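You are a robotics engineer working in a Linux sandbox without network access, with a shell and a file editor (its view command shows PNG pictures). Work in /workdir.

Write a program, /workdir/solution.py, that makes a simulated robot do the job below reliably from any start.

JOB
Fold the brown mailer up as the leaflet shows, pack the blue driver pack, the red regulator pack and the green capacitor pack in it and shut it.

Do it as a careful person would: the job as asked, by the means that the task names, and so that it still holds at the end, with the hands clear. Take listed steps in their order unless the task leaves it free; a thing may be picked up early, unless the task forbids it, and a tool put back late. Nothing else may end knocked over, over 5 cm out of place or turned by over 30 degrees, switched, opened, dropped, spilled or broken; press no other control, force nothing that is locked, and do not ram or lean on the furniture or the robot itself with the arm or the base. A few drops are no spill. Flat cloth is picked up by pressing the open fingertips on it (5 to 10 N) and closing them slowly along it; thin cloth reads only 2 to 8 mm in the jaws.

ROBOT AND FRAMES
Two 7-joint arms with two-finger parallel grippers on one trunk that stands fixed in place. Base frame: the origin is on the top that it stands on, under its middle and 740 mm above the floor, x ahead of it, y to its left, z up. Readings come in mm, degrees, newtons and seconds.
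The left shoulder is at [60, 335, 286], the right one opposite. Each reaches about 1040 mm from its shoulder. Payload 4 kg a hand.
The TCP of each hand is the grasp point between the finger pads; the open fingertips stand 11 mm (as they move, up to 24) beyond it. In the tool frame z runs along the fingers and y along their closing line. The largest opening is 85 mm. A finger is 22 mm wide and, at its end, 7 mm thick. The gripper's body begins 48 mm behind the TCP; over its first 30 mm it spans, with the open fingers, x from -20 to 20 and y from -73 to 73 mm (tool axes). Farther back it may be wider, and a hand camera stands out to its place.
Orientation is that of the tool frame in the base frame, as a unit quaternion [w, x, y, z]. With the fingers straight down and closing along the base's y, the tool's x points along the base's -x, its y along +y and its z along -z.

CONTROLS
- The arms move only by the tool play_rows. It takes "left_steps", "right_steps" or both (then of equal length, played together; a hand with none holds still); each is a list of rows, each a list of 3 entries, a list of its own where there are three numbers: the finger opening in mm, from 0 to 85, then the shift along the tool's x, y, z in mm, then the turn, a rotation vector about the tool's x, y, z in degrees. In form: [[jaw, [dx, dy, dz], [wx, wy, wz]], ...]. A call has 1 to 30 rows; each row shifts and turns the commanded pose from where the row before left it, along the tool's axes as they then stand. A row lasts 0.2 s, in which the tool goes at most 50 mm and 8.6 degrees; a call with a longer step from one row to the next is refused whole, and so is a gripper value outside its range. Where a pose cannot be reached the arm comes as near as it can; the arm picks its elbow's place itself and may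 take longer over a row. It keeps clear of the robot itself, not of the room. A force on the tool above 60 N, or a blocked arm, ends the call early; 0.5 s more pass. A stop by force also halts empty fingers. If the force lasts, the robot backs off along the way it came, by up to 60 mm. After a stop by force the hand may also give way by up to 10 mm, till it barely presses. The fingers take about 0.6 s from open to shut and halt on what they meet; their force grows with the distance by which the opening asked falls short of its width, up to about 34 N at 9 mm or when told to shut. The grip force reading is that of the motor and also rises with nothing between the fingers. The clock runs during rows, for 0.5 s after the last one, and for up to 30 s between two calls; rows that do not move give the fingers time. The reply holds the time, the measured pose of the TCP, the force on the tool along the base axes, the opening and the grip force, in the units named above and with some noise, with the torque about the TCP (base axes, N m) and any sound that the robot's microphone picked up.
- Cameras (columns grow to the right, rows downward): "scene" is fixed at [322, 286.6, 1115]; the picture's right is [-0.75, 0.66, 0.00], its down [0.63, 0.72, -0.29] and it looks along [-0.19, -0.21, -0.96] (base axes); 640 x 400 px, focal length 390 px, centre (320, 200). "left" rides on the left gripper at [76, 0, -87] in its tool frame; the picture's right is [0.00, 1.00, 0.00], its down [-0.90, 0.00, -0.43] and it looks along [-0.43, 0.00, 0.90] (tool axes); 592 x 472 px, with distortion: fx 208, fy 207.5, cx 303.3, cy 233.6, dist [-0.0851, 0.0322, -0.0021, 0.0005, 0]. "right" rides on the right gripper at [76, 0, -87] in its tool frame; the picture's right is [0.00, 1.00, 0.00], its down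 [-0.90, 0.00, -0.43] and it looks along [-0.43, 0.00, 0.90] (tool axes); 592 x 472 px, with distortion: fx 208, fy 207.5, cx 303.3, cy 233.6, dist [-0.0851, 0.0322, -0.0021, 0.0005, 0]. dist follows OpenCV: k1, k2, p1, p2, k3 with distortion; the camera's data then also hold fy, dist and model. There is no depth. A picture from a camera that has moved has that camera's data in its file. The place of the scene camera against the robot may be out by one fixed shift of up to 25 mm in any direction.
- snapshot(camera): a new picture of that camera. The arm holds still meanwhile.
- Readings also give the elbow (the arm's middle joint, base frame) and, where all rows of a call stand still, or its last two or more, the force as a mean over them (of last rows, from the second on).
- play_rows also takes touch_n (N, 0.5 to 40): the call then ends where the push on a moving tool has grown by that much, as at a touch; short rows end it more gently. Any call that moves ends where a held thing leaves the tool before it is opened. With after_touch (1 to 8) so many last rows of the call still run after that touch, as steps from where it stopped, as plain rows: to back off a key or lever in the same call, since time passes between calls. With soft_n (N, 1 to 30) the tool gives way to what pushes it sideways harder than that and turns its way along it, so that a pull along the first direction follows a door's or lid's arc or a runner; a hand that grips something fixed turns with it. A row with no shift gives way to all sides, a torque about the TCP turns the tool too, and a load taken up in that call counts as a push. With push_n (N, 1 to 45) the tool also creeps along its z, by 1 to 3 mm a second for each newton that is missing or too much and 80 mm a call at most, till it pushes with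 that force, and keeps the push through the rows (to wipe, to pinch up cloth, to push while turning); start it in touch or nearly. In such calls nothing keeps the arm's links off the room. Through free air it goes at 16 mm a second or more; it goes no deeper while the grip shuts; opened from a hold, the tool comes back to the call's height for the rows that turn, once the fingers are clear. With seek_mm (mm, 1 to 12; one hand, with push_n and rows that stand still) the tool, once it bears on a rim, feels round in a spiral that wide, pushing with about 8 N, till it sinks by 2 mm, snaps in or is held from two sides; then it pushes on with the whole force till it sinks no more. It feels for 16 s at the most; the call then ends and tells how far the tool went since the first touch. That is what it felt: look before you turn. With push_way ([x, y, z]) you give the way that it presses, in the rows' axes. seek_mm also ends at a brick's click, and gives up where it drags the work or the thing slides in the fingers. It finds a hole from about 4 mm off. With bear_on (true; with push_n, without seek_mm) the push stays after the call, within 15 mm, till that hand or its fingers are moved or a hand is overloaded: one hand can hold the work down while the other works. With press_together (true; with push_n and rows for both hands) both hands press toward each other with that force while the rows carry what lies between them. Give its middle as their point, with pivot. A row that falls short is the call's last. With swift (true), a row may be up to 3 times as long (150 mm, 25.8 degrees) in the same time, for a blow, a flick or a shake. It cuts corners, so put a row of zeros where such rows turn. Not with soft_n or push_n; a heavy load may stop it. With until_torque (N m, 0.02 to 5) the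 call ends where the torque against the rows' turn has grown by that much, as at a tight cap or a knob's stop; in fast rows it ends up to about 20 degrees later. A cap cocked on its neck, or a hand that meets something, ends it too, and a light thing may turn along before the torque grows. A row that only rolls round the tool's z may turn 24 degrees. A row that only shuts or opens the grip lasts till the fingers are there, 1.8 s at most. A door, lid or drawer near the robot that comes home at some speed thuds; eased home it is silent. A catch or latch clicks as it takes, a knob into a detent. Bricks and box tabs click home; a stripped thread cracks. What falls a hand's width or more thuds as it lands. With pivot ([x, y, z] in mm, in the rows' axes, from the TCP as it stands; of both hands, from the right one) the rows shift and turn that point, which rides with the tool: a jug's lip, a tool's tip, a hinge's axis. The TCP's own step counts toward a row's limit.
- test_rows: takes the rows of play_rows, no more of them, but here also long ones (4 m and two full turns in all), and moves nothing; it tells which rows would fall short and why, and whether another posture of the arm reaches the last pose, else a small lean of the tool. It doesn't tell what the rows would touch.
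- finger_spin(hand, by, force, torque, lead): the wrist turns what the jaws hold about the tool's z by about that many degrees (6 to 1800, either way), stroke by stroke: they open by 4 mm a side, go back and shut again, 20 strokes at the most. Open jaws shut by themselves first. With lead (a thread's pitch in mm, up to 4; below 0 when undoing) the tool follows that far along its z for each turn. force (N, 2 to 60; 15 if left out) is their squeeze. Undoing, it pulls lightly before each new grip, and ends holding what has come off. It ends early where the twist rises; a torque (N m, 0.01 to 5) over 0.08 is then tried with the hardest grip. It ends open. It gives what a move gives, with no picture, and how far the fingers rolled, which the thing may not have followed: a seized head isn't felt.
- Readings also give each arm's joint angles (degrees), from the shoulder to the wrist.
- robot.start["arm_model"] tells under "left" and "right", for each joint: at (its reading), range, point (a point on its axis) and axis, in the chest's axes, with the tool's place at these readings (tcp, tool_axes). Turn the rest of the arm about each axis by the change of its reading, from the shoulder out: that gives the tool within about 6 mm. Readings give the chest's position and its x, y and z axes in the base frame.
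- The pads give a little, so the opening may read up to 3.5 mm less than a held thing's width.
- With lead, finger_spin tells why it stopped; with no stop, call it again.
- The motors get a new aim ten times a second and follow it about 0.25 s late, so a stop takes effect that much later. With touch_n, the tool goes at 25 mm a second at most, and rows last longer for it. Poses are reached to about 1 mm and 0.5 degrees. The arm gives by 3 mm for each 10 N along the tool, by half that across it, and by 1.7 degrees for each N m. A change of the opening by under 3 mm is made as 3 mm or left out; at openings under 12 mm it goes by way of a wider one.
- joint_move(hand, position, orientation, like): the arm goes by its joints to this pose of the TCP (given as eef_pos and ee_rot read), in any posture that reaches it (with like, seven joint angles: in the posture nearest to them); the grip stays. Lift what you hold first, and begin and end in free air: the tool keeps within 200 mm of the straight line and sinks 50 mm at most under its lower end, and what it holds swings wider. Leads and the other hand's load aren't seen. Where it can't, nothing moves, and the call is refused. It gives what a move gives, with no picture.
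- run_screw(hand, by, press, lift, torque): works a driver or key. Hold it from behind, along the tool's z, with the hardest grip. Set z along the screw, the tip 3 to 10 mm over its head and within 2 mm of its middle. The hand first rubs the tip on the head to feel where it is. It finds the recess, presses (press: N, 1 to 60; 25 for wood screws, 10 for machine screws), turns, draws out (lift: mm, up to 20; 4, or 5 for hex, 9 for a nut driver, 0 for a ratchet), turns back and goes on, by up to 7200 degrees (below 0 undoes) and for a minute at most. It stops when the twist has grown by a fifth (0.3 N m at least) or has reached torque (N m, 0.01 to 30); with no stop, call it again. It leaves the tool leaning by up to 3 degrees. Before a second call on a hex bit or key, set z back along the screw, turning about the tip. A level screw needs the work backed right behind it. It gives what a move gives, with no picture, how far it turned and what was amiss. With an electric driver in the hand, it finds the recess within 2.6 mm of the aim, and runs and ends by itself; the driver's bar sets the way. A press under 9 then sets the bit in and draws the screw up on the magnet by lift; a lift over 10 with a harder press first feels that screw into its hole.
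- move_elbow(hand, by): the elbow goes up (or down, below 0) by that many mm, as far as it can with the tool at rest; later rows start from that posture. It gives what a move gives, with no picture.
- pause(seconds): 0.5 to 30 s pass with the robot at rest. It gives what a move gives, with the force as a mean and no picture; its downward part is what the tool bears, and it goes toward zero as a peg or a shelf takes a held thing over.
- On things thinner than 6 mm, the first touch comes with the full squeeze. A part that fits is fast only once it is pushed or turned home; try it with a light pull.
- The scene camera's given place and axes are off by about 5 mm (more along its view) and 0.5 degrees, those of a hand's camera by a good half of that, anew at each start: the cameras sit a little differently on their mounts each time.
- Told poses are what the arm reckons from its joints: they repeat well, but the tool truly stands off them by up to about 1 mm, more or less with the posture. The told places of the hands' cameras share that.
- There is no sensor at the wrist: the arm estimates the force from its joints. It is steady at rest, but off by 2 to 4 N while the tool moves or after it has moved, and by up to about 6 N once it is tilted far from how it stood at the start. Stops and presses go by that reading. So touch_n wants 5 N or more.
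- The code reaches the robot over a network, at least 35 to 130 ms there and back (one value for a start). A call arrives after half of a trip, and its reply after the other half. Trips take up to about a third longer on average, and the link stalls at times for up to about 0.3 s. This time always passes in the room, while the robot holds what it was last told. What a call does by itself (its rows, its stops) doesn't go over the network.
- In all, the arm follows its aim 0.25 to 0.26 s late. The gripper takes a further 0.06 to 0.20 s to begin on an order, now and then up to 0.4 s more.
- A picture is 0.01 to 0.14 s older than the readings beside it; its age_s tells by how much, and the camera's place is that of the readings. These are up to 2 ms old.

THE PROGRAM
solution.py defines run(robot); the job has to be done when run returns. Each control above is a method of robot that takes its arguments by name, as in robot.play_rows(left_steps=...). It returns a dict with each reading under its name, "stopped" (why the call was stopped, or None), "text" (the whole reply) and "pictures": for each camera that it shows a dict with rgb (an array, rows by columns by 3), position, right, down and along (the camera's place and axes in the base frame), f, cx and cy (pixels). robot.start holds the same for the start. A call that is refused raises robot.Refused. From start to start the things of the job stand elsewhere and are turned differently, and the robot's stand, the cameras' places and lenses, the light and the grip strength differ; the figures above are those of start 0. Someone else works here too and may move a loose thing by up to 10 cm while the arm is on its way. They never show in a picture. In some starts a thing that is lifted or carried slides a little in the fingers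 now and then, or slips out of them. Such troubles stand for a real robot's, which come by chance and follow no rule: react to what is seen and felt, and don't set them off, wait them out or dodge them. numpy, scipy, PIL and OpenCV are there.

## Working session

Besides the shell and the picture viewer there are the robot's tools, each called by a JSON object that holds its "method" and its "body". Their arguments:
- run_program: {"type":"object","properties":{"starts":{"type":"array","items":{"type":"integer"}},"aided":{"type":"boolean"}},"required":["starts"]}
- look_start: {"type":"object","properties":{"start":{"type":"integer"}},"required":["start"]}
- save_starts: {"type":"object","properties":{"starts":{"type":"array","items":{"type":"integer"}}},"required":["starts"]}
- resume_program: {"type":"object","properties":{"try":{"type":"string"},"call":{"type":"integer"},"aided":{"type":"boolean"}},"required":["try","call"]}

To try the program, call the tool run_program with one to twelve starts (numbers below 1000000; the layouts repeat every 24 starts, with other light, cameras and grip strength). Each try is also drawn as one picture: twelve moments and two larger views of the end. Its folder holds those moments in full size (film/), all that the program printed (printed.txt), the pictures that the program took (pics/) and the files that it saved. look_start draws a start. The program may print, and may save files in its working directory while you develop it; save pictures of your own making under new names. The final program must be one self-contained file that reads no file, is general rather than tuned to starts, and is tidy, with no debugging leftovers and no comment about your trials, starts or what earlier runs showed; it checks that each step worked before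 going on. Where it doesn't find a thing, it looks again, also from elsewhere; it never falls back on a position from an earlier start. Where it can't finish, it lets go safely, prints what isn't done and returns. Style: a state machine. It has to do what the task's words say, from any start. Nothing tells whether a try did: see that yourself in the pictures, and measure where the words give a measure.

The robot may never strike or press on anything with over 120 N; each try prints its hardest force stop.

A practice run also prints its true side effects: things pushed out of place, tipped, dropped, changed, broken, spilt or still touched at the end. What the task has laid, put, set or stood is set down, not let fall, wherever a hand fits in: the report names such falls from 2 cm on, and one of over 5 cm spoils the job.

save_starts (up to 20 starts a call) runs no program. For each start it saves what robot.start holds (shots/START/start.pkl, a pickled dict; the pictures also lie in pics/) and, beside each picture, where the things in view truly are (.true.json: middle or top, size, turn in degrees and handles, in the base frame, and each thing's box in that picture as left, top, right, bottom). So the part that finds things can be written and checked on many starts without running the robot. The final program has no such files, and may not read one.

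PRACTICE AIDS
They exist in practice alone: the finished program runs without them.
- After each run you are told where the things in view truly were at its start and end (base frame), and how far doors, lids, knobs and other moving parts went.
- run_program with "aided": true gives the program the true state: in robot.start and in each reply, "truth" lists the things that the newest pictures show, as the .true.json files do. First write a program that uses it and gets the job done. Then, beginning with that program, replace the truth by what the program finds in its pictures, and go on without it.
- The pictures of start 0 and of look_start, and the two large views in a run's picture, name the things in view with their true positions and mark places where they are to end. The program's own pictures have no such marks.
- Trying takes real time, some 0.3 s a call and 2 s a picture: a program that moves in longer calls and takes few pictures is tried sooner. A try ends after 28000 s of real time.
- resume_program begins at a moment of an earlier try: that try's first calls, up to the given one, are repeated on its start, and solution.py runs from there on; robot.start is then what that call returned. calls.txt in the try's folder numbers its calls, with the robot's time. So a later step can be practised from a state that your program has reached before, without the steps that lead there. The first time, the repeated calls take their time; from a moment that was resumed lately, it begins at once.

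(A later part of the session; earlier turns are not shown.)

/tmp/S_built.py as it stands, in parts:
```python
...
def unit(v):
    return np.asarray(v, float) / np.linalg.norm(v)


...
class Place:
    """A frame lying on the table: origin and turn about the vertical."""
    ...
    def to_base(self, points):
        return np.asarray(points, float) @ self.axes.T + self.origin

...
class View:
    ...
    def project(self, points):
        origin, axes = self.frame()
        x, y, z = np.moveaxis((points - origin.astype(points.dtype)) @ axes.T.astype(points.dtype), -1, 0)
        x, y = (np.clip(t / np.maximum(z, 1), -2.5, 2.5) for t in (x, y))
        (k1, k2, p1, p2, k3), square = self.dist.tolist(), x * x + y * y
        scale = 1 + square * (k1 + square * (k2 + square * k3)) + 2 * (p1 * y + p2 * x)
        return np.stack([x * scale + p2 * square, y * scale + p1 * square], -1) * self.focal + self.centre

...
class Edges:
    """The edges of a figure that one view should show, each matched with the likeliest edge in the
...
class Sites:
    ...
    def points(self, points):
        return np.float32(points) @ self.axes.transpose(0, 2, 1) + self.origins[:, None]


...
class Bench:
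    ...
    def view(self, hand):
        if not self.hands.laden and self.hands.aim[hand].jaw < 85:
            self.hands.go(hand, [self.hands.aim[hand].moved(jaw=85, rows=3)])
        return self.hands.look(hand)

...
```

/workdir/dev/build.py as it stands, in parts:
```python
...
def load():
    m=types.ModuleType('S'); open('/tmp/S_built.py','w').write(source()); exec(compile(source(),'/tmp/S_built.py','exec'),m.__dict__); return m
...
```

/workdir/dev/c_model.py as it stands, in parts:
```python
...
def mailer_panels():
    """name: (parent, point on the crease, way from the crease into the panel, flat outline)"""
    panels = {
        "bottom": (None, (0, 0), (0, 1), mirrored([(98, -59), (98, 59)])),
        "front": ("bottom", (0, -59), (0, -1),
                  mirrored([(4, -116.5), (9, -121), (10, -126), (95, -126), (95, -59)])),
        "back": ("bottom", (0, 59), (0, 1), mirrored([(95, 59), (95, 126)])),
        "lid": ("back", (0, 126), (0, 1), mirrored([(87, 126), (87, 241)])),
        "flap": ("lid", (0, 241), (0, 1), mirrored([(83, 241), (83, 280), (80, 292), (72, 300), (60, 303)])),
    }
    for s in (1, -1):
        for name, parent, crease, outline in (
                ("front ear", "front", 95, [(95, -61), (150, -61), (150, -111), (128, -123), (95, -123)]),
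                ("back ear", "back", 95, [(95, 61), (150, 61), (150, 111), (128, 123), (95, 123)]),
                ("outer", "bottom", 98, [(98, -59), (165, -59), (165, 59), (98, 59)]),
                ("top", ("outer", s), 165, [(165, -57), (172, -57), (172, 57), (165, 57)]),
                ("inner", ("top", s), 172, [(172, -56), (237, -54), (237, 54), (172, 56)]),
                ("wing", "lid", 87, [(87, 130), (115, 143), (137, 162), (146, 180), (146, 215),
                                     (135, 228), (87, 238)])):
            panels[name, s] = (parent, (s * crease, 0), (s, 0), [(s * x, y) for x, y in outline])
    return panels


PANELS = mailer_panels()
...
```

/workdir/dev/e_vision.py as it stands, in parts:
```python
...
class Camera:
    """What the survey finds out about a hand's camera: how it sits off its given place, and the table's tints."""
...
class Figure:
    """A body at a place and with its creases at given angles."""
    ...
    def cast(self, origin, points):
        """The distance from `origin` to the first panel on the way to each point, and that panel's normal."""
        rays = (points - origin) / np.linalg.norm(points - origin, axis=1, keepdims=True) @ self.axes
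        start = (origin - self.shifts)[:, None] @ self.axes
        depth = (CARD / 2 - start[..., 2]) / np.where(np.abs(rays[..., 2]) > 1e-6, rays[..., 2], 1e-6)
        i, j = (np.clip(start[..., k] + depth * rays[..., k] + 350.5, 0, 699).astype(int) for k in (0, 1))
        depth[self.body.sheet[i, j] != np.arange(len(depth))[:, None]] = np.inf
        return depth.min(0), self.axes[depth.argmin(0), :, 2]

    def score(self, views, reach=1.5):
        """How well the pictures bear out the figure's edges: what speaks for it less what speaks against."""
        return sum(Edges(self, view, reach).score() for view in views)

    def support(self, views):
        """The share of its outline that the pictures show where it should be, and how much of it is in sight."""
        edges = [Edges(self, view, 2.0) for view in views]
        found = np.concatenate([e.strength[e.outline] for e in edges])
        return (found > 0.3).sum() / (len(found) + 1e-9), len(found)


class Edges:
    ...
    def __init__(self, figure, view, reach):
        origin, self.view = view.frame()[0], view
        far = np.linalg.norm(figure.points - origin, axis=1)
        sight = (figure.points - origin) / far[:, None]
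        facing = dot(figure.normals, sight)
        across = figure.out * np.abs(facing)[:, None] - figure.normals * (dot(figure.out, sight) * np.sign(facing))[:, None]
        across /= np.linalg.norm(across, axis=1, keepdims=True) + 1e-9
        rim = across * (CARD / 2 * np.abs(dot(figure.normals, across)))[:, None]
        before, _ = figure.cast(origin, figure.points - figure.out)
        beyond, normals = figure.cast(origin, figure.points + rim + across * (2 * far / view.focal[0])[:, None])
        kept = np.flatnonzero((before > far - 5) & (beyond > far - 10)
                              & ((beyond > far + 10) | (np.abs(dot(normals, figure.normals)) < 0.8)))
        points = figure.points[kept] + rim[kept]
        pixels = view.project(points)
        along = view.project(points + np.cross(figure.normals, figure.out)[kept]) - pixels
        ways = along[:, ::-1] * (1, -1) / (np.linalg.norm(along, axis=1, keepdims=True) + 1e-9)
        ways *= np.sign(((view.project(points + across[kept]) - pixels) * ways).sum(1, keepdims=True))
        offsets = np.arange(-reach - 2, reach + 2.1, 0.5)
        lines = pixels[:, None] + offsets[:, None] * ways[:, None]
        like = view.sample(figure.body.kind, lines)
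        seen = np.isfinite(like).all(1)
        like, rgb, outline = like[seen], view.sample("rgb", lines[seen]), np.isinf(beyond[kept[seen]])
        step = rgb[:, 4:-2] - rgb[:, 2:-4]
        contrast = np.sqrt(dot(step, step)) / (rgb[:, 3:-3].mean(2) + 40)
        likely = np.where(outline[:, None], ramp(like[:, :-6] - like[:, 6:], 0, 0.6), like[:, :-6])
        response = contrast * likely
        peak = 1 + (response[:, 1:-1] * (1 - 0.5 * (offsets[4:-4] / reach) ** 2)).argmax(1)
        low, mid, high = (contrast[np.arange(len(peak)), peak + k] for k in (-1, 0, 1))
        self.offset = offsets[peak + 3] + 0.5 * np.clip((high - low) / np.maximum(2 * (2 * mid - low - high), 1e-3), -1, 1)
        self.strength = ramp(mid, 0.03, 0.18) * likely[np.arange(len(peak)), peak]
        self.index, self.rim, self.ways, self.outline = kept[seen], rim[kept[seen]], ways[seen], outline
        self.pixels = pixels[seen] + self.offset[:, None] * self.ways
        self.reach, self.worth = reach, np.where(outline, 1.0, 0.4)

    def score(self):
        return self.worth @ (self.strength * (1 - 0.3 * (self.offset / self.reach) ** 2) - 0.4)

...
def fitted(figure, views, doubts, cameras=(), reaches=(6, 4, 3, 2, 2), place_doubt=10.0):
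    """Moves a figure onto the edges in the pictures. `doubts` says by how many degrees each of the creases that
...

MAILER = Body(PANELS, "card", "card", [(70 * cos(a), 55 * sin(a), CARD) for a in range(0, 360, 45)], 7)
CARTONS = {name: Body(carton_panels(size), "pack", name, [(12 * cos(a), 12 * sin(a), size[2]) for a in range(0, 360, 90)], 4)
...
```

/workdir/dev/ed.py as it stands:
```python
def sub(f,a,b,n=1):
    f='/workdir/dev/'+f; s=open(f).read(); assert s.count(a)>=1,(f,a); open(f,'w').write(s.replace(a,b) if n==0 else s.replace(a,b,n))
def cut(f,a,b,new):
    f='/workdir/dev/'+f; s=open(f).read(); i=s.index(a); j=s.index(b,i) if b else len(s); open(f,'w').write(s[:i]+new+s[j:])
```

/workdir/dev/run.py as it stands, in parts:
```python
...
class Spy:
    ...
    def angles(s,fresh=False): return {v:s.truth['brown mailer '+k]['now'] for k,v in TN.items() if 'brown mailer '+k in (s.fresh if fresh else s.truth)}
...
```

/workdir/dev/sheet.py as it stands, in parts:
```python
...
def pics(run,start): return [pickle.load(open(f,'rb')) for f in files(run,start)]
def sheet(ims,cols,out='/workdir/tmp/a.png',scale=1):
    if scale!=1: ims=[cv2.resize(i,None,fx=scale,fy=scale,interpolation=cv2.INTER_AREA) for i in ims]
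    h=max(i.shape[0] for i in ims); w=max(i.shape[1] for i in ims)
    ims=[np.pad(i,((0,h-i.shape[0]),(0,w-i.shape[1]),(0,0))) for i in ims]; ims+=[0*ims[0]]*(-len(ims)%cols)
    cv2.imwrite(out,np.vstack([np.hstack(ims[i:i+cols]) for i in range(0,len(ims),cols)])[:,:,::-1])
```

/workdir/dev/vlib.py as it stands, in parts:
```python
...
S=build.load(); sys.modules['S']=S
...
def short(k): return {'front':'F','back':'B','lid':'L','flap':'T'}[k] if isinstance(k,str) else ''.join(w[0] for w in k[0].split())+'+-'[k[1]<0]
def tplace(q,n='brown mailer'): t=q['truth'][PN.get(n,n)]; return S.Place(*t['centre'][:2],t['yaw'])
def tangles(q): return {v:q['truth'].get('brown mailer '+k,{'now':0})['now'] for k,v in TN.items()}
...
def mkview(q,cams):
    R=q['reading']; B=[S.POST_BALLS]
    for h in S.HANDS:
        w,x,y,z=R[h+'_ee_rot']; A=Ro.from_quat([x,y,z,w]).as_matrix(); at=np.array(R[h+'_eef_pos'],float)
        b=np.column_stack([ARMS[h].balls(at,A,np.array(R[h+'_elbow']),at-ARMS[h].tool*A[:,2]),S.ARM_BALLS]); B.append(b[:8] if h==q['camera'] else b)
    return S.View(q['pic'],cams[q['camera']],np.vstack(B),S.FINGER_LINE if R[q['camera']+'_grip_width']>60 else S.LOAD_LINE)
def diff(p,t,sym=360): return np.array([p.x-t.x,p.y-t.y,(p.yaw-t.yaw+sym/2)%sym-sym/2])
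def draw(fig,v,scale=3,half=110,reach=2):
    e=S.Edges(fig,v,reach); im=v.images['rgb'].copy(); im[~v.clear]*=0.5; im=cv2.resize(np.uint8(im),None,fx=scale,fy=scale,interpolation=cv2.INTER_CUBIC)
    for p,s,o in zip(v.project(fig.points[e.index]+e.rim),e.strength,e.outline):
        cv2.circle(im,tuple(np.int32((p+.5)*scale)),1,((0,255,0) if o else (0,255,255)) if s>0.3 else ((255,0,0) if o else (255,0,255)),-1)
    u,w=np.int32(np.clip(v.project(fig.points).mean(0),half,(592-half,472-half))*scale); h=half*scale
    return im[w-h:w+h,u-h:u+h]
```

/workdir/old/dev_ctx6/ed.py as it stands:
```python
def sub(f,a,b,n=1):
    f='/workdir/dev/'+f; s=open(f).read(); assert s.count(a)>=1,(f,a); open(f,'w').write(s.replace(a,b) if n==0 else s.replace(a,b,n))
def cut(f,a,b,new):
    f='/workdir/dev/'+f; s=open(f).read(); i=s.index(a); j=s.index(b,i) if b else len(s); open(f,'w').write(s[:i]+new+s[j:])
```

View /workdir/tmp/a.png

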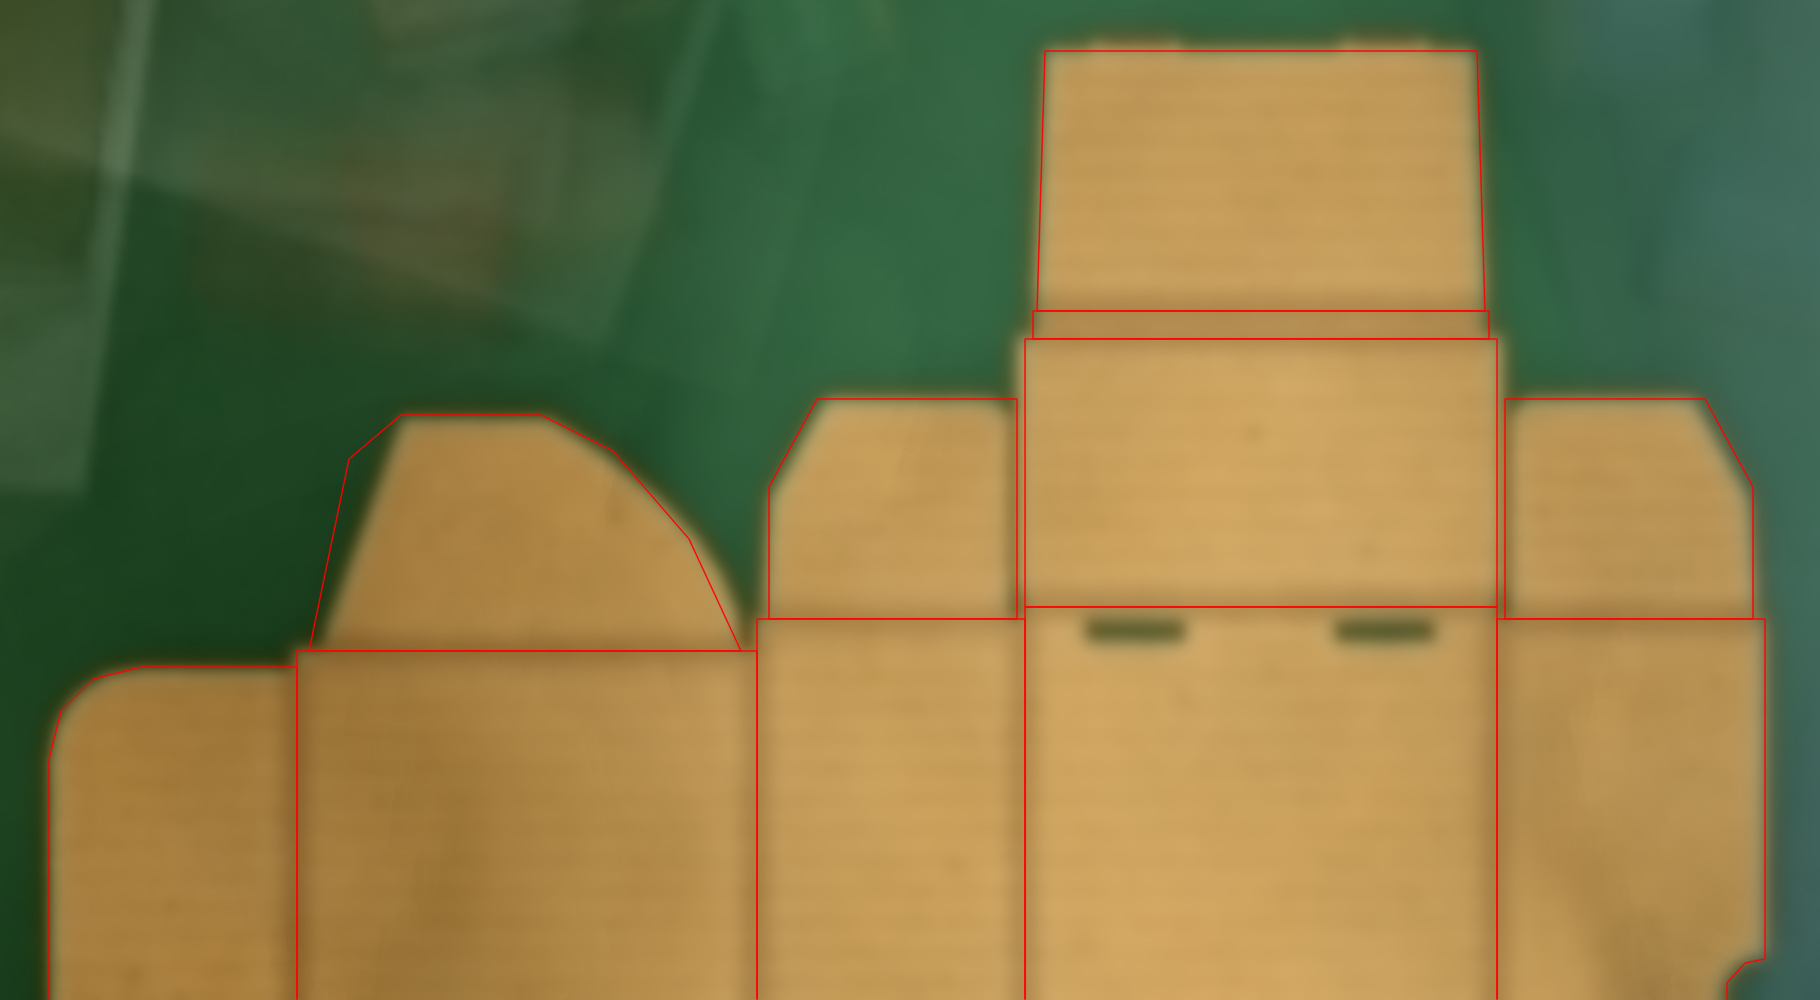

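```bash
cd /workdir; dev/py - <<'E'
from ed import *
sub('c_model.py','''[(4, -116.5), (9, -121), (10, -126), (95, -126), (95, -59)]''','''[(4, -115), (9, -119), (12, -126), (95, -126), (95, -59)]''')
sub('c_model.py','''[(98, -59), (165, -59), (165, 59), (98, 59)]''','''[(98, -60.5), (165, -60.5), (165, 60.5), (98, 60.5)]''')
sub('c_model.py','''[(165, -57), (172, -57), (172, 57), (165, 57)]''','''[(165, -56), (172, -56), (172, 56), (165, 56)]''')
sub('c_model.py','''[(172, -56), (237, -54), (237, 54), (172, 56)]),''','''[(172, -56), (237, -54), (237, -42), (240, -42), (240, -20), (237, -20),
                                            (237, 20), (240, 20), (240, 42), (237, 42), (237, 54), (172, 56)]),''')
sub('c_model.py','''[(87, 130), (115, 143), (137, 162), (146, 180), (146, 215),
                                     (135, 228), (87, 238)]''','''[(87, 129), (102, 132), (116, 141), (132, 159), (145, 179), (145, 214), (87, 235)]''')
E
dev/py dev/tsurvey.py | grep sup | grep -v red; dev/py dev/toutline.py >/dev/null; dev/py - <<'E'
from vlib import *
from scipy import ndimage
A=np.load('/workdir/tmp/blank.npy')
for n,(_,_,_,o) in S.PANELS.items():
    if not isinstance(n,str) and n[1]<0: continue
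    c=np.array(o,float); sense=np.sign(cv2.contourArea(np.float32(c),oriented=True)); out=[]
    for a,b in zip(c,np.roll(c,-1,0)):
        if a[0]+b[0]<0 or np.linalg.norm(b-a)<8: continue
        t=S.unit(b-a); m=sense*np.array([t[1],-t[0]]); s=np.arange(-6,6.01,.25)
        P=np.linspace(a,b,12)[3:-3,None]+s[:,None]*m
        smp=lambda k:ndimage.map_coordinates(A[...,k],[(315-P[...,1])*2,(P[...,0]+249.5)*2],order=3).mean(0)
        card=smp(3)
        if card[0]-card[-1]<.4: continue
        g=np.linalg.norm([np.gradient(smp(k)) for k in range(3)],axis=0); g=np.maximum(g-.6*g.max(),0)
        out.append('%s-%s:%.1f/%.1f'%(a.astype(int),b.astype(int),(g@s)/g.sum(),s[np.argmin(abs(card-.5))]))
    print(n,*out)
E
```

```text
1 [ 0.6 -1.6 -0.1] [ 0.   0.5 -0.2] 790>1553 sup[  99.2 2812. ] bias 0.05 sd 0.46 t2.2,0.4
0 [ 1.6  1.2 -0.3] [ 0.3  0.7 -0.4] 912>1137 sup[  98.3 2195. ] bias -0.00 sd 0.43 t2.3,0.3
4 [-0.8  0.1  0.1] [-1.3 -0.2 -0. ] 964>1267 sup[  98.4 2314. ] bias 0.03 sd 0.39 t2.1,0.3
2 [-0.5 -0.4 -0.5] [-1.1 -0.3 -0.5] 849>1553 sup[  98.8 2860. ] bias 0.12 sd 0.48 t2.2,0.4
16 [-0.3  0.7 -0.4] [ 0.8  0.3 -0.2] 777>1233 sup[  97.3 2713. ] bias -0.05 sd 0.42 t2.5,0.3
8 [-1.   0.4 -0. ] [-0.3  0.3 -0. ] 959>1307 sup[  98.8 2482. ] bias 0.04 sd 0.44 t2.5,0.4
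21 [-1.   1.   0.4] [-1.4  1.7  0.4] 822>1221 sup[  98.3 2298. ] bias 0.04 sd 0.50 t1.9,0.3
22 [-0.1 -1.3 -0.6] [-0.5 -1.3 -0.4] 838>1232 sup[  97.9 2483. ] bias -0.04 sd 0.48 t2.6,0.4
bottom
front [  12 -126]-[  95 -126]:0.2/0.8 [  -4 -115]-[   4 -115]:0.7/2.0
back
lid
flap [ 83 241]-[ 83 280]:-0.3/1.0 [ 83 280]-[ 80 292]:0.0/1.0 [ 80 292]-[ 72 300]:-0.3/0.5 [ 72 300]-[ 60 303]:-0.1/0.8 [ 60 303]-[-60 303]:-0.5/0.5
('front ear', 1) [150 -61]-[ 150 -111]:0.2/1.2 [ 150 -111]-[ 128 -123]:-2.3/-1.8 [ 128 -123]-[  95 -123]:0.1/0.5
('back ear', 1) [150  61]-[150 111]:0.1/1.2 [150 111]-[128 123]:-2.0/-1.0 [128 123]-[ 95 123]:0.5/1.5
('outer', 1)
('top', 1)
('inner', 1) [172 -56]-[237 -54]:-0.2/0.8 [237 -54]-[237 -42]:0.4/1.5 [240 -42]-[240 -20]:-1.6/1.2 [237 -20]-[237  20]:0.5/1.8 [240  20]-[240  42]:-1.6/1.0 [237  42]-[237  54]:0.5/1.5 [237  54]-[172  56]:0.1/1.2
('wing', 1) [102 132]-[116 141]:-0.1/1.2 [116 141]-[132 159]:0.4/1.8 [132 159]-[145 179]:0.8/2.0 [145 179]-[145 214]:0.2/1.5 [145 214]-[ 87 235]:0.4/1.5
```

```bash
cd /workdir; dev/py - <<'E'
from ed import *
sub('c_model.py','(150, -111), (128, -123)','(150, -108.5), (124, -123)')
sub('c_model.py','(150, 111), (128, 123)','(150, 108.5), (124, 123)')
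sub('c_model.py','(240, -42), (240, -20)','(239, -42), (239, -20)')
sub('c_model.py','(240, 20), (240, 42)','(239, 20), (239, 42)')
sub('e_vision.py','''MAILER = Body''','''def unfolded(figure, views, hoped, loose):
    """The mailer after a step that should have left some creases at the `hoped` angles. Each of these is tried
    over its whole range, once from the hope and once from how it stood before; the `loose` ones may have given a little."""
    def bent(figure, angles):
        return Figure(MAILER, figure.place, {**figure.angles, **angles})

    doubts = {**dict.fromkeys(loose, 4.0), **dict.fromkeys(hoped, 12.0)}
    figures = []
    for trial in (bent(figure, hoped), figure):
        trial = fitted(trial, views, doubts, reaches=(8, 6, 4))
        for name in hoped:
            trials = [trial, *[bent(trial, {name: angle}) for angle in range(-40, 131, 5)]]
            trial = max((t for t in trials if t.points[:, 2].min() > -8), key=lambda t: t.score(views, 3.0), default=trial)
        figures.append(fitted(trial, views, doubts, reaches=(4, 3, 2, 2)))
    return max(figures, key=lambda found: found.score(views))


MAILER = Body''')
E
dev/py dev/tsurvey.py >/dev/null; cat > dev/tinspect.py <<'E'
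from vlib import *
HOPE={'front':89,'back':65,'lid':-14,'back ear':88,'front ear':88,'outer':90,'top':90,'inner':90,'wing':91,'flap':67}
def cams_of(st):
    cams={h:S.Camera() for h in S.HANDS}
    for h,(m,t) in pickle.load(open(f'/workdir/tmp/cam{st}.pkl','rb')).items(): cams[h].mount,cams[h].table=m,t
    return cams
def one(job):
    run,st,a,b=job; cams=cams_of(st); V=[mkview(q,cams) for q in(a,b)]; free=a['tag'][1]; T=tangles(b); t0=time.time()
    place,ang=a['belief']; hoped={n:HOPE[n if isinstance(n,str) else n[0]] for n in free}
    if free==('front',): hoped.update({('front ear',s):-24 for s in(1,-1)})
    if any(n[0]=='outer' for n in free): hoped.update(back=88,front=89)
    if free==('back',)+free[1:] and len(free)==3: hoped['back']=ang['back']
    if free[:2]==('lid','flap') and len(free)==2 and ang['wing',1]>80: hoped.update(lid=90,flap=90)
    loose=['front','back','lid','flap']+[(n,s) for s in(1,-1) for n in(['wing']+['front ear','back ear']*(ang['inner',s]<45))]
    f=S.unfolded(S.Figure(S.MAILER,S.Place(*place),dict(ang)),V,hoped,loose)
    print(run,st,'%4.0f'%a['t'],diff(f.place,tplace(b)),'sup%.0f/%d'%tuple(np.array(f.support(V))*[100,1]),' '.join('%s%s=%.0f%+.1f'%('*'*(k in hoped),short(k),T[k],f.angles[k]-T[k]) for k in T if k in hoped or abs(f.angles[k]-T[k])>2),'t%.0f'%(time.time()-t0),flush=True)
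    return [draw(f,v) for v in V]
if __name__=='__main__':
    J=[]
    for run,st in(('044',0),('044',4),('044',16),('044',22),('044',8),('046',8),('047',8),('048',8)):
        P=[p for p in pics(run,st) if p['tag'][0]=='inspect']; J+=[(run,st,a,b) for a,b in zip(P[::2],P[1::2])]
    from multiprocessing import Pool
    R=Pool(2).map(one,J,1); pickle.dump({(j[0],j[1],round(j[2]['t'])):r for j,r in zip(J,R)},open('/workdir/tmp/draws.pkl','wb'))
E
dev/py dev/tinspect.py
```

```text
044 0  129 [0.4 0.9 0.2] sup100/294 *F=0-1.1 L=-0-2.9 *fe-=0+0.2 *fe+=0+1.1 be+=0-2.1 t1
044 0  185 [1.  1.2 0.5] sup99/328 *F=4-1.7 *fe-=0+1.7 be-=0-3.1 *fe+=0+0.3 t1
044 0  335 [ 0.1  0.7 -0. ] sup90/502 *B=70+0.6 *L=-20+0.1 t1
044 0  242 [ 1.1  0.6 -0.3] sup97/320 *F=90-0.4 L=-0-3.0 *fe-=-24+28.8 *fe+=-24+0.1 be+=0-2.5 t1
044 0  423 [ 1.2  0.1 -0.1] sup91/364 *B=66+1.4 *fe+=90-0.0 *be+=87+1.0 t1
044 4  159 [-0.9  0.3 -0.4] sup96/561 *F=90+0.5 B=0+2.2 L=0-3.5 *fe-=-25-0.0 be-=0-2.1 *fe+=-25+0.3 be+=0-2.1 t1
044 16  242 [ 0.   0.7 -0.3] sup85/448 *B=71+0.5 *L=-19-0.0 t1
044 16  165 [0.6 0.4 0.1] sup94/444 *F=88+0.6 L=-0-2.7 *fe-=-19-0.6 *fe+=-19-0.6 t1
044 16  304 [0.7 0.4 0.5] sup90/406 *B=63+0.9 *fe+=90+0.1 *be+=85-0.2 t1
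044 16  387 [1.4 1.2 0.2] sup93/389 F=88+2.7 *B=64-0.4 T=1+3.0 *fe-=90-0.6 *be-=88+0.4 w-=1+2.1 be+=85+2.8 t1
044 16  454 [2.  0.3 0.8] sup86/439 *F=88+3.2 *B=91-1.3 fe-=90-6.7 be-=90-6.4 *o-=90-0.8 *t-=81+15.6 *i-=99-13.9 t1
044 16  524 [5.2 0.3 0.1] sup90/369 *F=89+5.9 *B=90-3.7 L=-19+3.9 fe+=90-6.8 be+=90-7.3 *o+=90-0.9 *t+=81+18.5 *i+=99-13.9 t1
044 22  245 [-1.   0.6  0.3] sup90/486 F=91+3.0 *B=70+1.9 *L=-18-3.2 T=1+2.5 be-=-0-3.5 w-=0-2.2 be+=0-3.3 t1
044 22  155 [ 0.1 -1.   0.5] sup94/453 *F=91-0.3 B=0+2.4 L=-0-3.0 *fe-=-30+0.5 *fe+=-30-0.4 be+=0-2.5 w+=0-2.2 t1
044 22  341 [-0.3 -0.7  0.1] sup90/454 F=88+2.6 *B=64+1.2 T=1+4.0 *fe-=90+0.2 *be-=85+1.0 t1
044 22  437 [-0.4 -0.1 -0.2] sup95/397 *B=61+0.9 T=1+4.4 *fe+=90+0.5 *be+=87+1.8 t1
044 8  154 [-0.  -0.1 -0. ] sup97/414 *F=88+0.1 L=-0-2.2 *fe-=-20+0.2 *fe+=-20-0.3 t1
044 8  253 [-0.9  0.4 -0.4] sup93/499 *B=70+1.1 *L=-18-1.4 T=1+2.0 w-=1-2.0 t1
044 8  340 [-1.2 -0.  -0.4] sup95/400 *B=59+1.3 T=1+2.9 w-=1-2.0 *fe+=89-0.2 *be+=85+0.6 t1
044 8  432 [-0.5  0.1 -0.3] sup94/509 F=89+2.7 *B=62+1.7 T=1+2.7 *fe-=90-0.2 *be-=88+0.7 w-=1-2.5 be+=85+2.4 t1
044 8  500 [-1.9  0.1  0.7] sup88/339 *F=88+3.1 *B=90-1.6 L=-19+2.2 *o-=90-0.6 *t-=77-71.1 *i-=102-98.7 be+=85+4.5 t1
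044 8  644 [-0.   0.3 -0.1] sup95/315 T=1-2.1 t0
044 8  690 [ 3.8 -2.6 -0. ] sup89/352 F=88+6.1 B=83-4.1 L=-18+4.1 t0
044 8  747 [ 4.  -1.7  0. ] sup88/341 F=88+6.6 B=83-3.6 L=-18+4.5 T=1-3.7 t0
044 8  798 [ 3.4 -2.3  0.1] sup91/388 F=88+6.7 B=83-3.7 *L=-18+3.9 *T=67-2.0 t1
044 8  586 [ 3.8 -3.4  0.1] sup89/431 *F=88+5.3 *B=83-5.3 L=-18+4.8 fe+=90-7.2 be+=90-5.2 *o+=90-0.3 *t+=74+31.2 *i+=106-19.3 t2
044 8  853 [ 3.6 -4.2 -0.3] sup92/360 F=88+5.5 B=91-11.3 *L=1+15.3 *T=66-9.7 w-=1+4.9 *w+=2+4.3 t1
044 8  899 [ 2.1 -3.2 -0.4] sup91/382 F=88+6.1 B=90-8.7 *L=-0+12.1 *T=66-5.8 w-=1+4.3 t+=79-4.8 i+=100+4.6 *w+=87+41.6 t1
044 8  944 [ 2.5 -3.  -0.3] sup92/380 F=89+5.7 B=90-8.6 *L=-2+12.1 *T=66-5.9 w-=1+4.5 *w+=89-3.9 t1
044 8 1004 [ 0.1  0.6 -0.6] sup90/397 B=90+12.7 *L=-2-20.0 *T=66+4.8 *w-=89+0.4 w+=88-3.1 t1
046 8  500 [-2.3  1.3  0.1] sup95/349 *F=89+3.4 *B=90-2.3 L=-19+3.3 fe-=90-8.5 be-=90-5.6 *o-=90-0.9 *t-=90+5.0 *i-=90+0.5 be+=85+2.5 t1
047 8  658 [ 4.3 -3.9  0.1] sup90/392 F=89+7.7 B=90-5.0 L=-18+5.7 T=1-2.8 w-=1-2.1 t0
047 8  699 [ 3.2 -2.4  0.1] sup93/359 F=89+5.8 B=90-3.1 L=-18+3.2 w-=1-2.5 t0
046 8  594 [ 2.7 -3.3  0. ] sup91/336 *F=89+5.8 *B=90-4.2 L=-18+4.6 fe+=90-7.3 be+=90-6.4 *o+=90-0.2 *t+=88+10.1 *i+=91-9.0 t2
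047 8  744 [ 3.3 -2.6  0.1] sup93/383 F=89+5.7 B=90-3.2 L=-18+3.4 w-=1-2.5 t0
047 8  802 [ 2.7 -1.7 -0. ] sup92/364 F=89+5.8 B=90-2.7 *L=-18+2.9 *T=67-2.1 t1
047 8  864 [ 1.8 -1.5 -0. ] sup94/346 F=89+5.5 B=90-2.4 *L=-19+2.6 *T=67-1.8 *w+=88-2.3 t1
047 8  947 [ 0.6 -3.3  0.1] sup97/354 F=89+5.1 *L=-17+0.5 *T=66+0.6 *w-=92+0.7 t1
047 8 1031 [-26.1  42.5   0.8] sup60/230 F=89-10.0 B=89+6.7 *L=-38+25.2 *T=65-28.9 t1
047 8 1091 [ 0.1  0.8 -0.5] sup91/219 *L=41+1.1 *T=82+2.1 w-=92-3.0 t1
048 8 1035 [-0.6  1.5 -0.3] sup96/242 F=89-3.2 *L=91+9.3 *T=88+41.6 w-=89+2.8 w+=91-2.5 t1
```

```bash
cd /workdir; dev/py - <<'E'
from tinspect import *
P=[p for p in pics('047',8) if p['tag'][0]=='inspect']; cams=cams_of(8); ims=[]
for q in (P[0],P[1],P[8],P[9]):
    v=mkview(q,cams); f=S.Figure(S.MAILER,tplace(q),tangles(q)); e=S.Edges(f,v,3); sc=5
    im=cv2.resize(np.uint8(255*(v.images['rgb']/255)**.7),None,fx=sc,fy=sc,interpolation=cv2.INTER_CUBIC)
    for p,m,s,o in zip(v.project(f.points[e.index]+e.rim),e.pixels,e.strength,e.outline):
        a,b=(tuple(np.int32((x+.5)*sc)) for x in(p,m)); col=(0,255,0) if o else (0,255,255)
        cv2.circle(im,a,2,col,-1)
        if s>.2: cv2.line(im,a,b,(255,0,0),2)
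    u,w=np.int32(np.clip(v.project(f.place.to_base([0,10,70])),(90,70),(500,400))*sc); ims.append(im[w-70*sc:w+70*sc,u-90*sc:u+90*sc])
sheet(ims,2)
E
```

```text
(no output)
```

View /workdir/tmp/a.png

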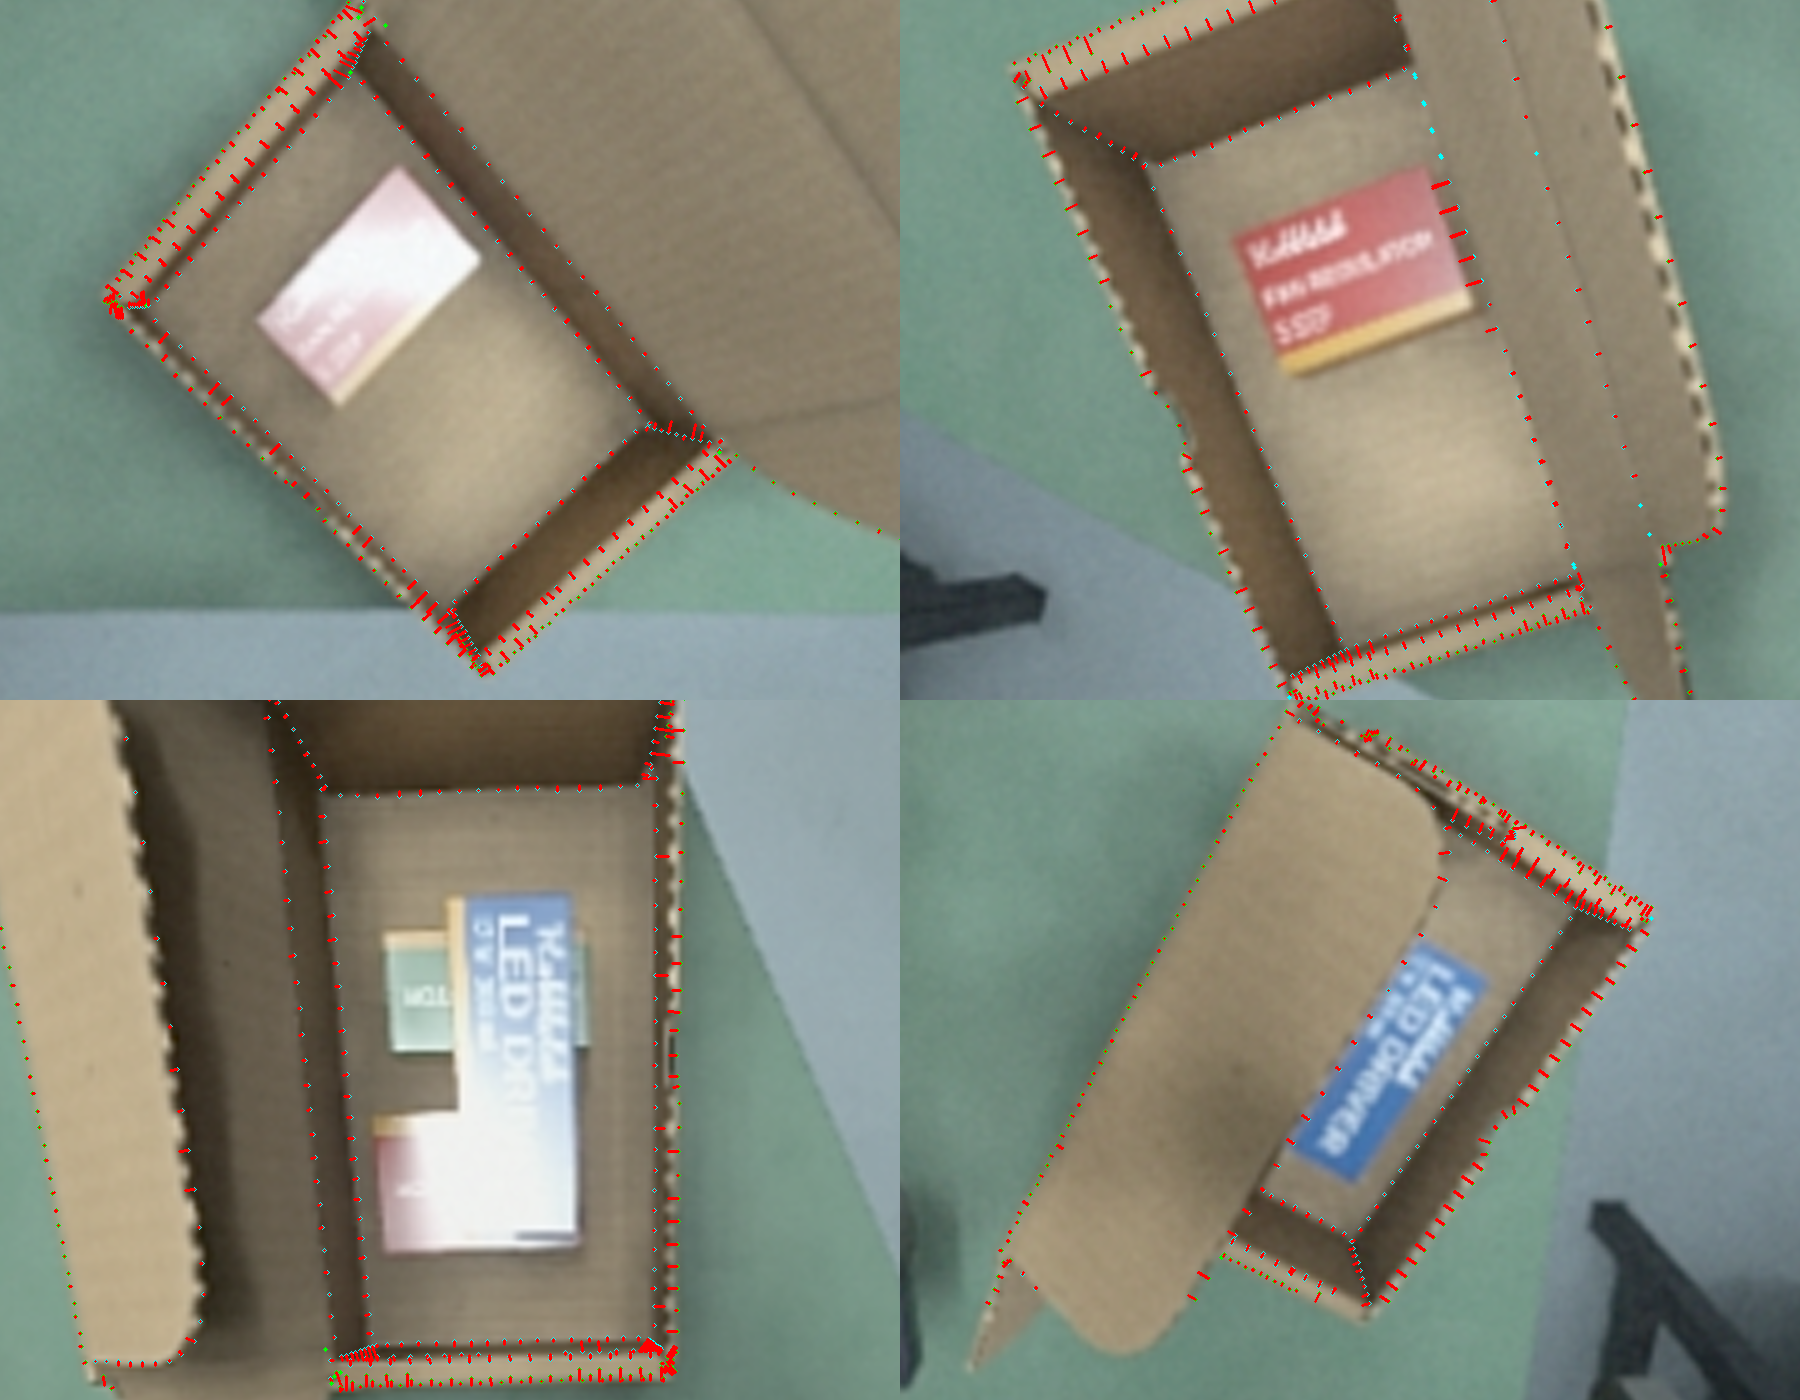

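```bash
cd /workdir; dev/py - <<'E'
from ed import *
cut('e_vision.py','''        rim = across * (CARD''','''        points = figure.points[kept]''','''        rim = across * (CARD / 2 * np.abs(dot(figure.normals, across)))[:, None]
        beyond, neighbour = figure.cast(origin, figure.points + rim + across * (2 * far / view.focal[0])[:, None])
        rim = np.where(np.isinf(beyond)[:, None], rim, -CARD / 2 * np.sign(facing)[:, None] * figure.normals)
        kept = np.flatnonzero((figure.cast(origin, figure.points - 1.5 * figure.out)[1] == figure.body.panel) & (beyond > far - 10)
                              & ((beyond > far + 10) | (np.abs(dot(figure.axes[neighbour, :, 2], figure.normals)) < 0.8)))
''')
sub('e_vision.py','''and that panel's normal."""''','''and that panel's number."""''')
sub('e_vision.py','''self.axes[depth.argmin(0), :, 2]''','''depth.argmin(0)''')
sub('e_vision.py','''        contrast = np.sqrt(dot(step, step)) / (rgb[:, 3:-3].mean(2) + 40)
''','''        contrast = np.sqrt(dot(step, step)) / (rgb[:, 3:-3].mean(2) + 40)
        if figure.body is MAILER:
            redness = rgb[outline, :, 0] - rgb[outline, :, 1]
            contrast[outline] = (redness[:, 1:-5] - redness[:, 5:-1]) / 70
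''')
sub('tinspect.py',"loose=['front','back','lid','flap']+","loose=['front','back']*(min(ang['inner',1],ang['inner',-1])<45)+['lid','flap']+")
sub('tinspect.py',"""    f=S.unfolded""","""    if run=='044' and st==8 and a['t']>600: return
    f=S.unfolded""")
E
dev/py dev/tsurvey.py | grep -v red | grep sup; dev/py dev/tinspect.py
```

```text
1 [ 1.2 -1.6 -0. ] [ 0.2  0.5 -0.2] 1010>1574 sup[  99.4 2776. ] bias -0.02 sd 0.37 t2.4,0.4
0 [ 1.7  1.1 -0.3] [ 0.6  0.7 -0.3] 1069>1211 sup[  98.7 2168. ] bias -0.05 sd 0.33 t2.4,0.4
2 [-0.6 -0.4 -0.6] [-0.9 -0.3 -0.5] 1066>1585 sup[  99.2 2820. ] bias 0.05 sd 0.37 t2.3,0.4
4 [  -0.7   -0.4 -179.9] [ -0.7  -0.5 180. ] 395>544 sup[  71.9 1829. ] bias -0.04 sd 0.32 t2.5,0.4
8 [-0.9  0.7  0. ] [-0.2  0.3 -0. ] 1121>1391 sup[  99.3 2435. ] bias -0.04 sd 0.31 t2.3,0.4
16 [-0.1  1.2 -0.3] [ 1.   0.3 -0.2] 1105>1488 sup[  98.7 2668. ] bias -0.16 sd 0.36 t2.5,0.4
22 [-0.1 -1.4 -0.5] [-0.4 -1.2 -0.4] 1036>1354 sup[  98.8 2446. ] bias -0.10 sd 0.40 t2.2,0.4
21 [-0.6  1.6  0.5] [-1.   1.9  0.5] 964>1255 sup[  98.3 2260. ] bias -0.05 sd 0.39 t2.5,0.4
044 0  185 [1.2 1.2 0.5] sup99/328 *F=4-1.8 *fe-=0+0.7 *fe+=0+0.9 t1
044 0  129 [0.6 1.1 0.2] sup100/293 *F=0-1.0 L=-0-2.1 *fe-=0+0.1 *fe+=0+1.1 t1
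044 0  335 [ 0.4  0.8 -0. ] sup94/500 *B=70+0.5 *L=-20-0.1 t1
044 0  242 [ 1.3  0.7 -0.3] sup95/347 *F=90-0.0 B=0+2.0 L=-0-2.8 *fe-=-24+29.0 *fe+=-24+0.2 be+=0-2.0 t1
044 4  159 [-0.8  0.3 -0.4] sup97/536 *F=90+0.2 *fe-=-25+0.1 *fe+=-25+0.6 t1
044 0  423 [ 1.2  0.3 -0.1] sup95/360 *B=66+1.2 T=1+2.6 *fe+=90-2.8 *be+=87-2.5 t1
044 16  242 [ 0.6  0.8 -0.2] sup93/446 *B=71+0.4 *L=-19+0.5 t1
044 16  165 [0.8 0.7 0.2] sup95/441 *F=88-0.3 L=-0-2.3 *fe-=-19+1.1 *fe+=-19-1.0 t1
044 16  304 [1.3 0.7 0.6] sup95/400 *B=63+0.5 *fe+=90-2.1 *be+=85-0.9 t1
044 16  387 [1.4 0.9 0.2] sup96/383 *B=64+0.0 T=1+2.7 *fe-=90-1.8 *be-=88+0.5 w-=1+2.0 fe+=90-2.3 w+=0+2.4 t1
044 16  454 [1.5 0.3 0.6] sup94/360 *F=88+0.6 *B=91-0.6 *o-=90-1.8 *t-=81+21.9 *i-=99-9.7 t2
044 16  524 [ 8.5 -0.1 -0.1] sup88/294 *F=89+6.6 *B=90-6.6 L=-19+6.3 be+=90-3.6 *o+=90-1.7 *t+=81+27.3 *i+=99-13.7 t2
044 22  155 [ 0.3 -0.7  0.5] sup95/453 *F=91-0.2 B=0+2.4 L=-0-2.7 T=-0-2.1 *fe-=-30+0.3 *fe+=-30-0.3 be+=0-3.2 w+=0-2.8 t1
044 22  245 [-0.8  0.1  0.2] sup93/468 *B=70+1.9 *L=-18-2.9 be+=0-2.5 t1
044 22  341 [-0.3 -0.9  0.1] sup95/421 *B=64+0.8 T=1+3.7 *fe-=90-1.1 *be-=85+1.1 t1
044 22  437 [-0.5 -0.1 -0.1] sup95/396 *B=61+0.6 fe-=89-2.9 *fe+=90-2.7 *be+=87+0.4 t1
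044 8  253 [-0.8  0.5 -0.4] sup97/499 *B=70+1.0 *L=-18-1.3 t1
044 8  154 [ 0.  -0.3 -0. ] sup98/416 *F=88+0.3 *fe-=-20+0.4 *fe+=-20-0.0 t1
044 8  340 [-0.8  0.2 -0.4] sup97/398 *B=59+1.3 L=-18-2.4 T=1+4.2 *fe+=89-2.3 *be+=85-0.2 t1
044 8  432 [-0.3  0.  -0.3] sup98/471 *B=62+1.5 L=-19-2.9 T=1+4.2 *fe-=90-2.1 *be-=88-0.2 t1
044 8  500 [-1.3 -0.   0.5] sup95/351 *F=88+0.8 *B=90-0.7 fe-=90-5.4 be-=90-5.3 *o-=90-0.6 *t-=77-71.6 *i-=102-102.3 t2
044 8  586 [-0.8 -0.  -0.2] sup96/269 *F=88+0.2 *B=83-0.3 be+=90-5.4 *o+=90-1.4 *t+=74+28.5 *i+=106-17.1 t2
046 8  500 [-1.9  0.8 -0. ] sup98/300 *F=89+1.2 *B=90-1.1 *o-=90-1.0 *t-=90-83.1 *i-=90-83.7 be+=85+2.8 t2
046 8  594 [ 3.6 -4.7 -0.2] sup92/290 *F=89+5.9 *B=90-5.6 L=-18+5.4 be+=90-4.3 *o+=90-1.5 *t+=88+18.9 *i+=91-6.4 t2
047 8  658 [-0.3  0.  -0.1] sup95/281  t0
047 8  699 [ 0.1  0.4 -0. ] sup95/263  t0
047 8  744 [ 0.1  0.2 -0.1] sup96/263  t0
047 8  802 [ 0.2 -0.1 -0.1] sup95/237 *L=-18-0.9 *T=67+1.8 t1
047 8  864 [-0.5  0.4 -0.1] sup97/230 *L=-19+1.2 *T=67+1.2 *w+=88+18.5 t1
047 8 1031 [-26.   42.6   0.8] sup61/215 *L=-38+31.6 *T=65-30.0 w+=88+2.5 t1
047 8  947 [-0.1 -0.2  0.1] sup99/254 *L=-17-0.0 *T=66+2.3 *w-=92-0.4 t1
047 8 1091 [-0.7  0.1 -1.1] sup69/209 B=91-2.3 *L=41+56.8 *T=82+13.0 t1
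048 8 1035 [-0.7  1.  -0.4] sup90/215 *L=91+6.6 *T=88+6.2 w-=89+3.0 w+=91-4.1 t1
```

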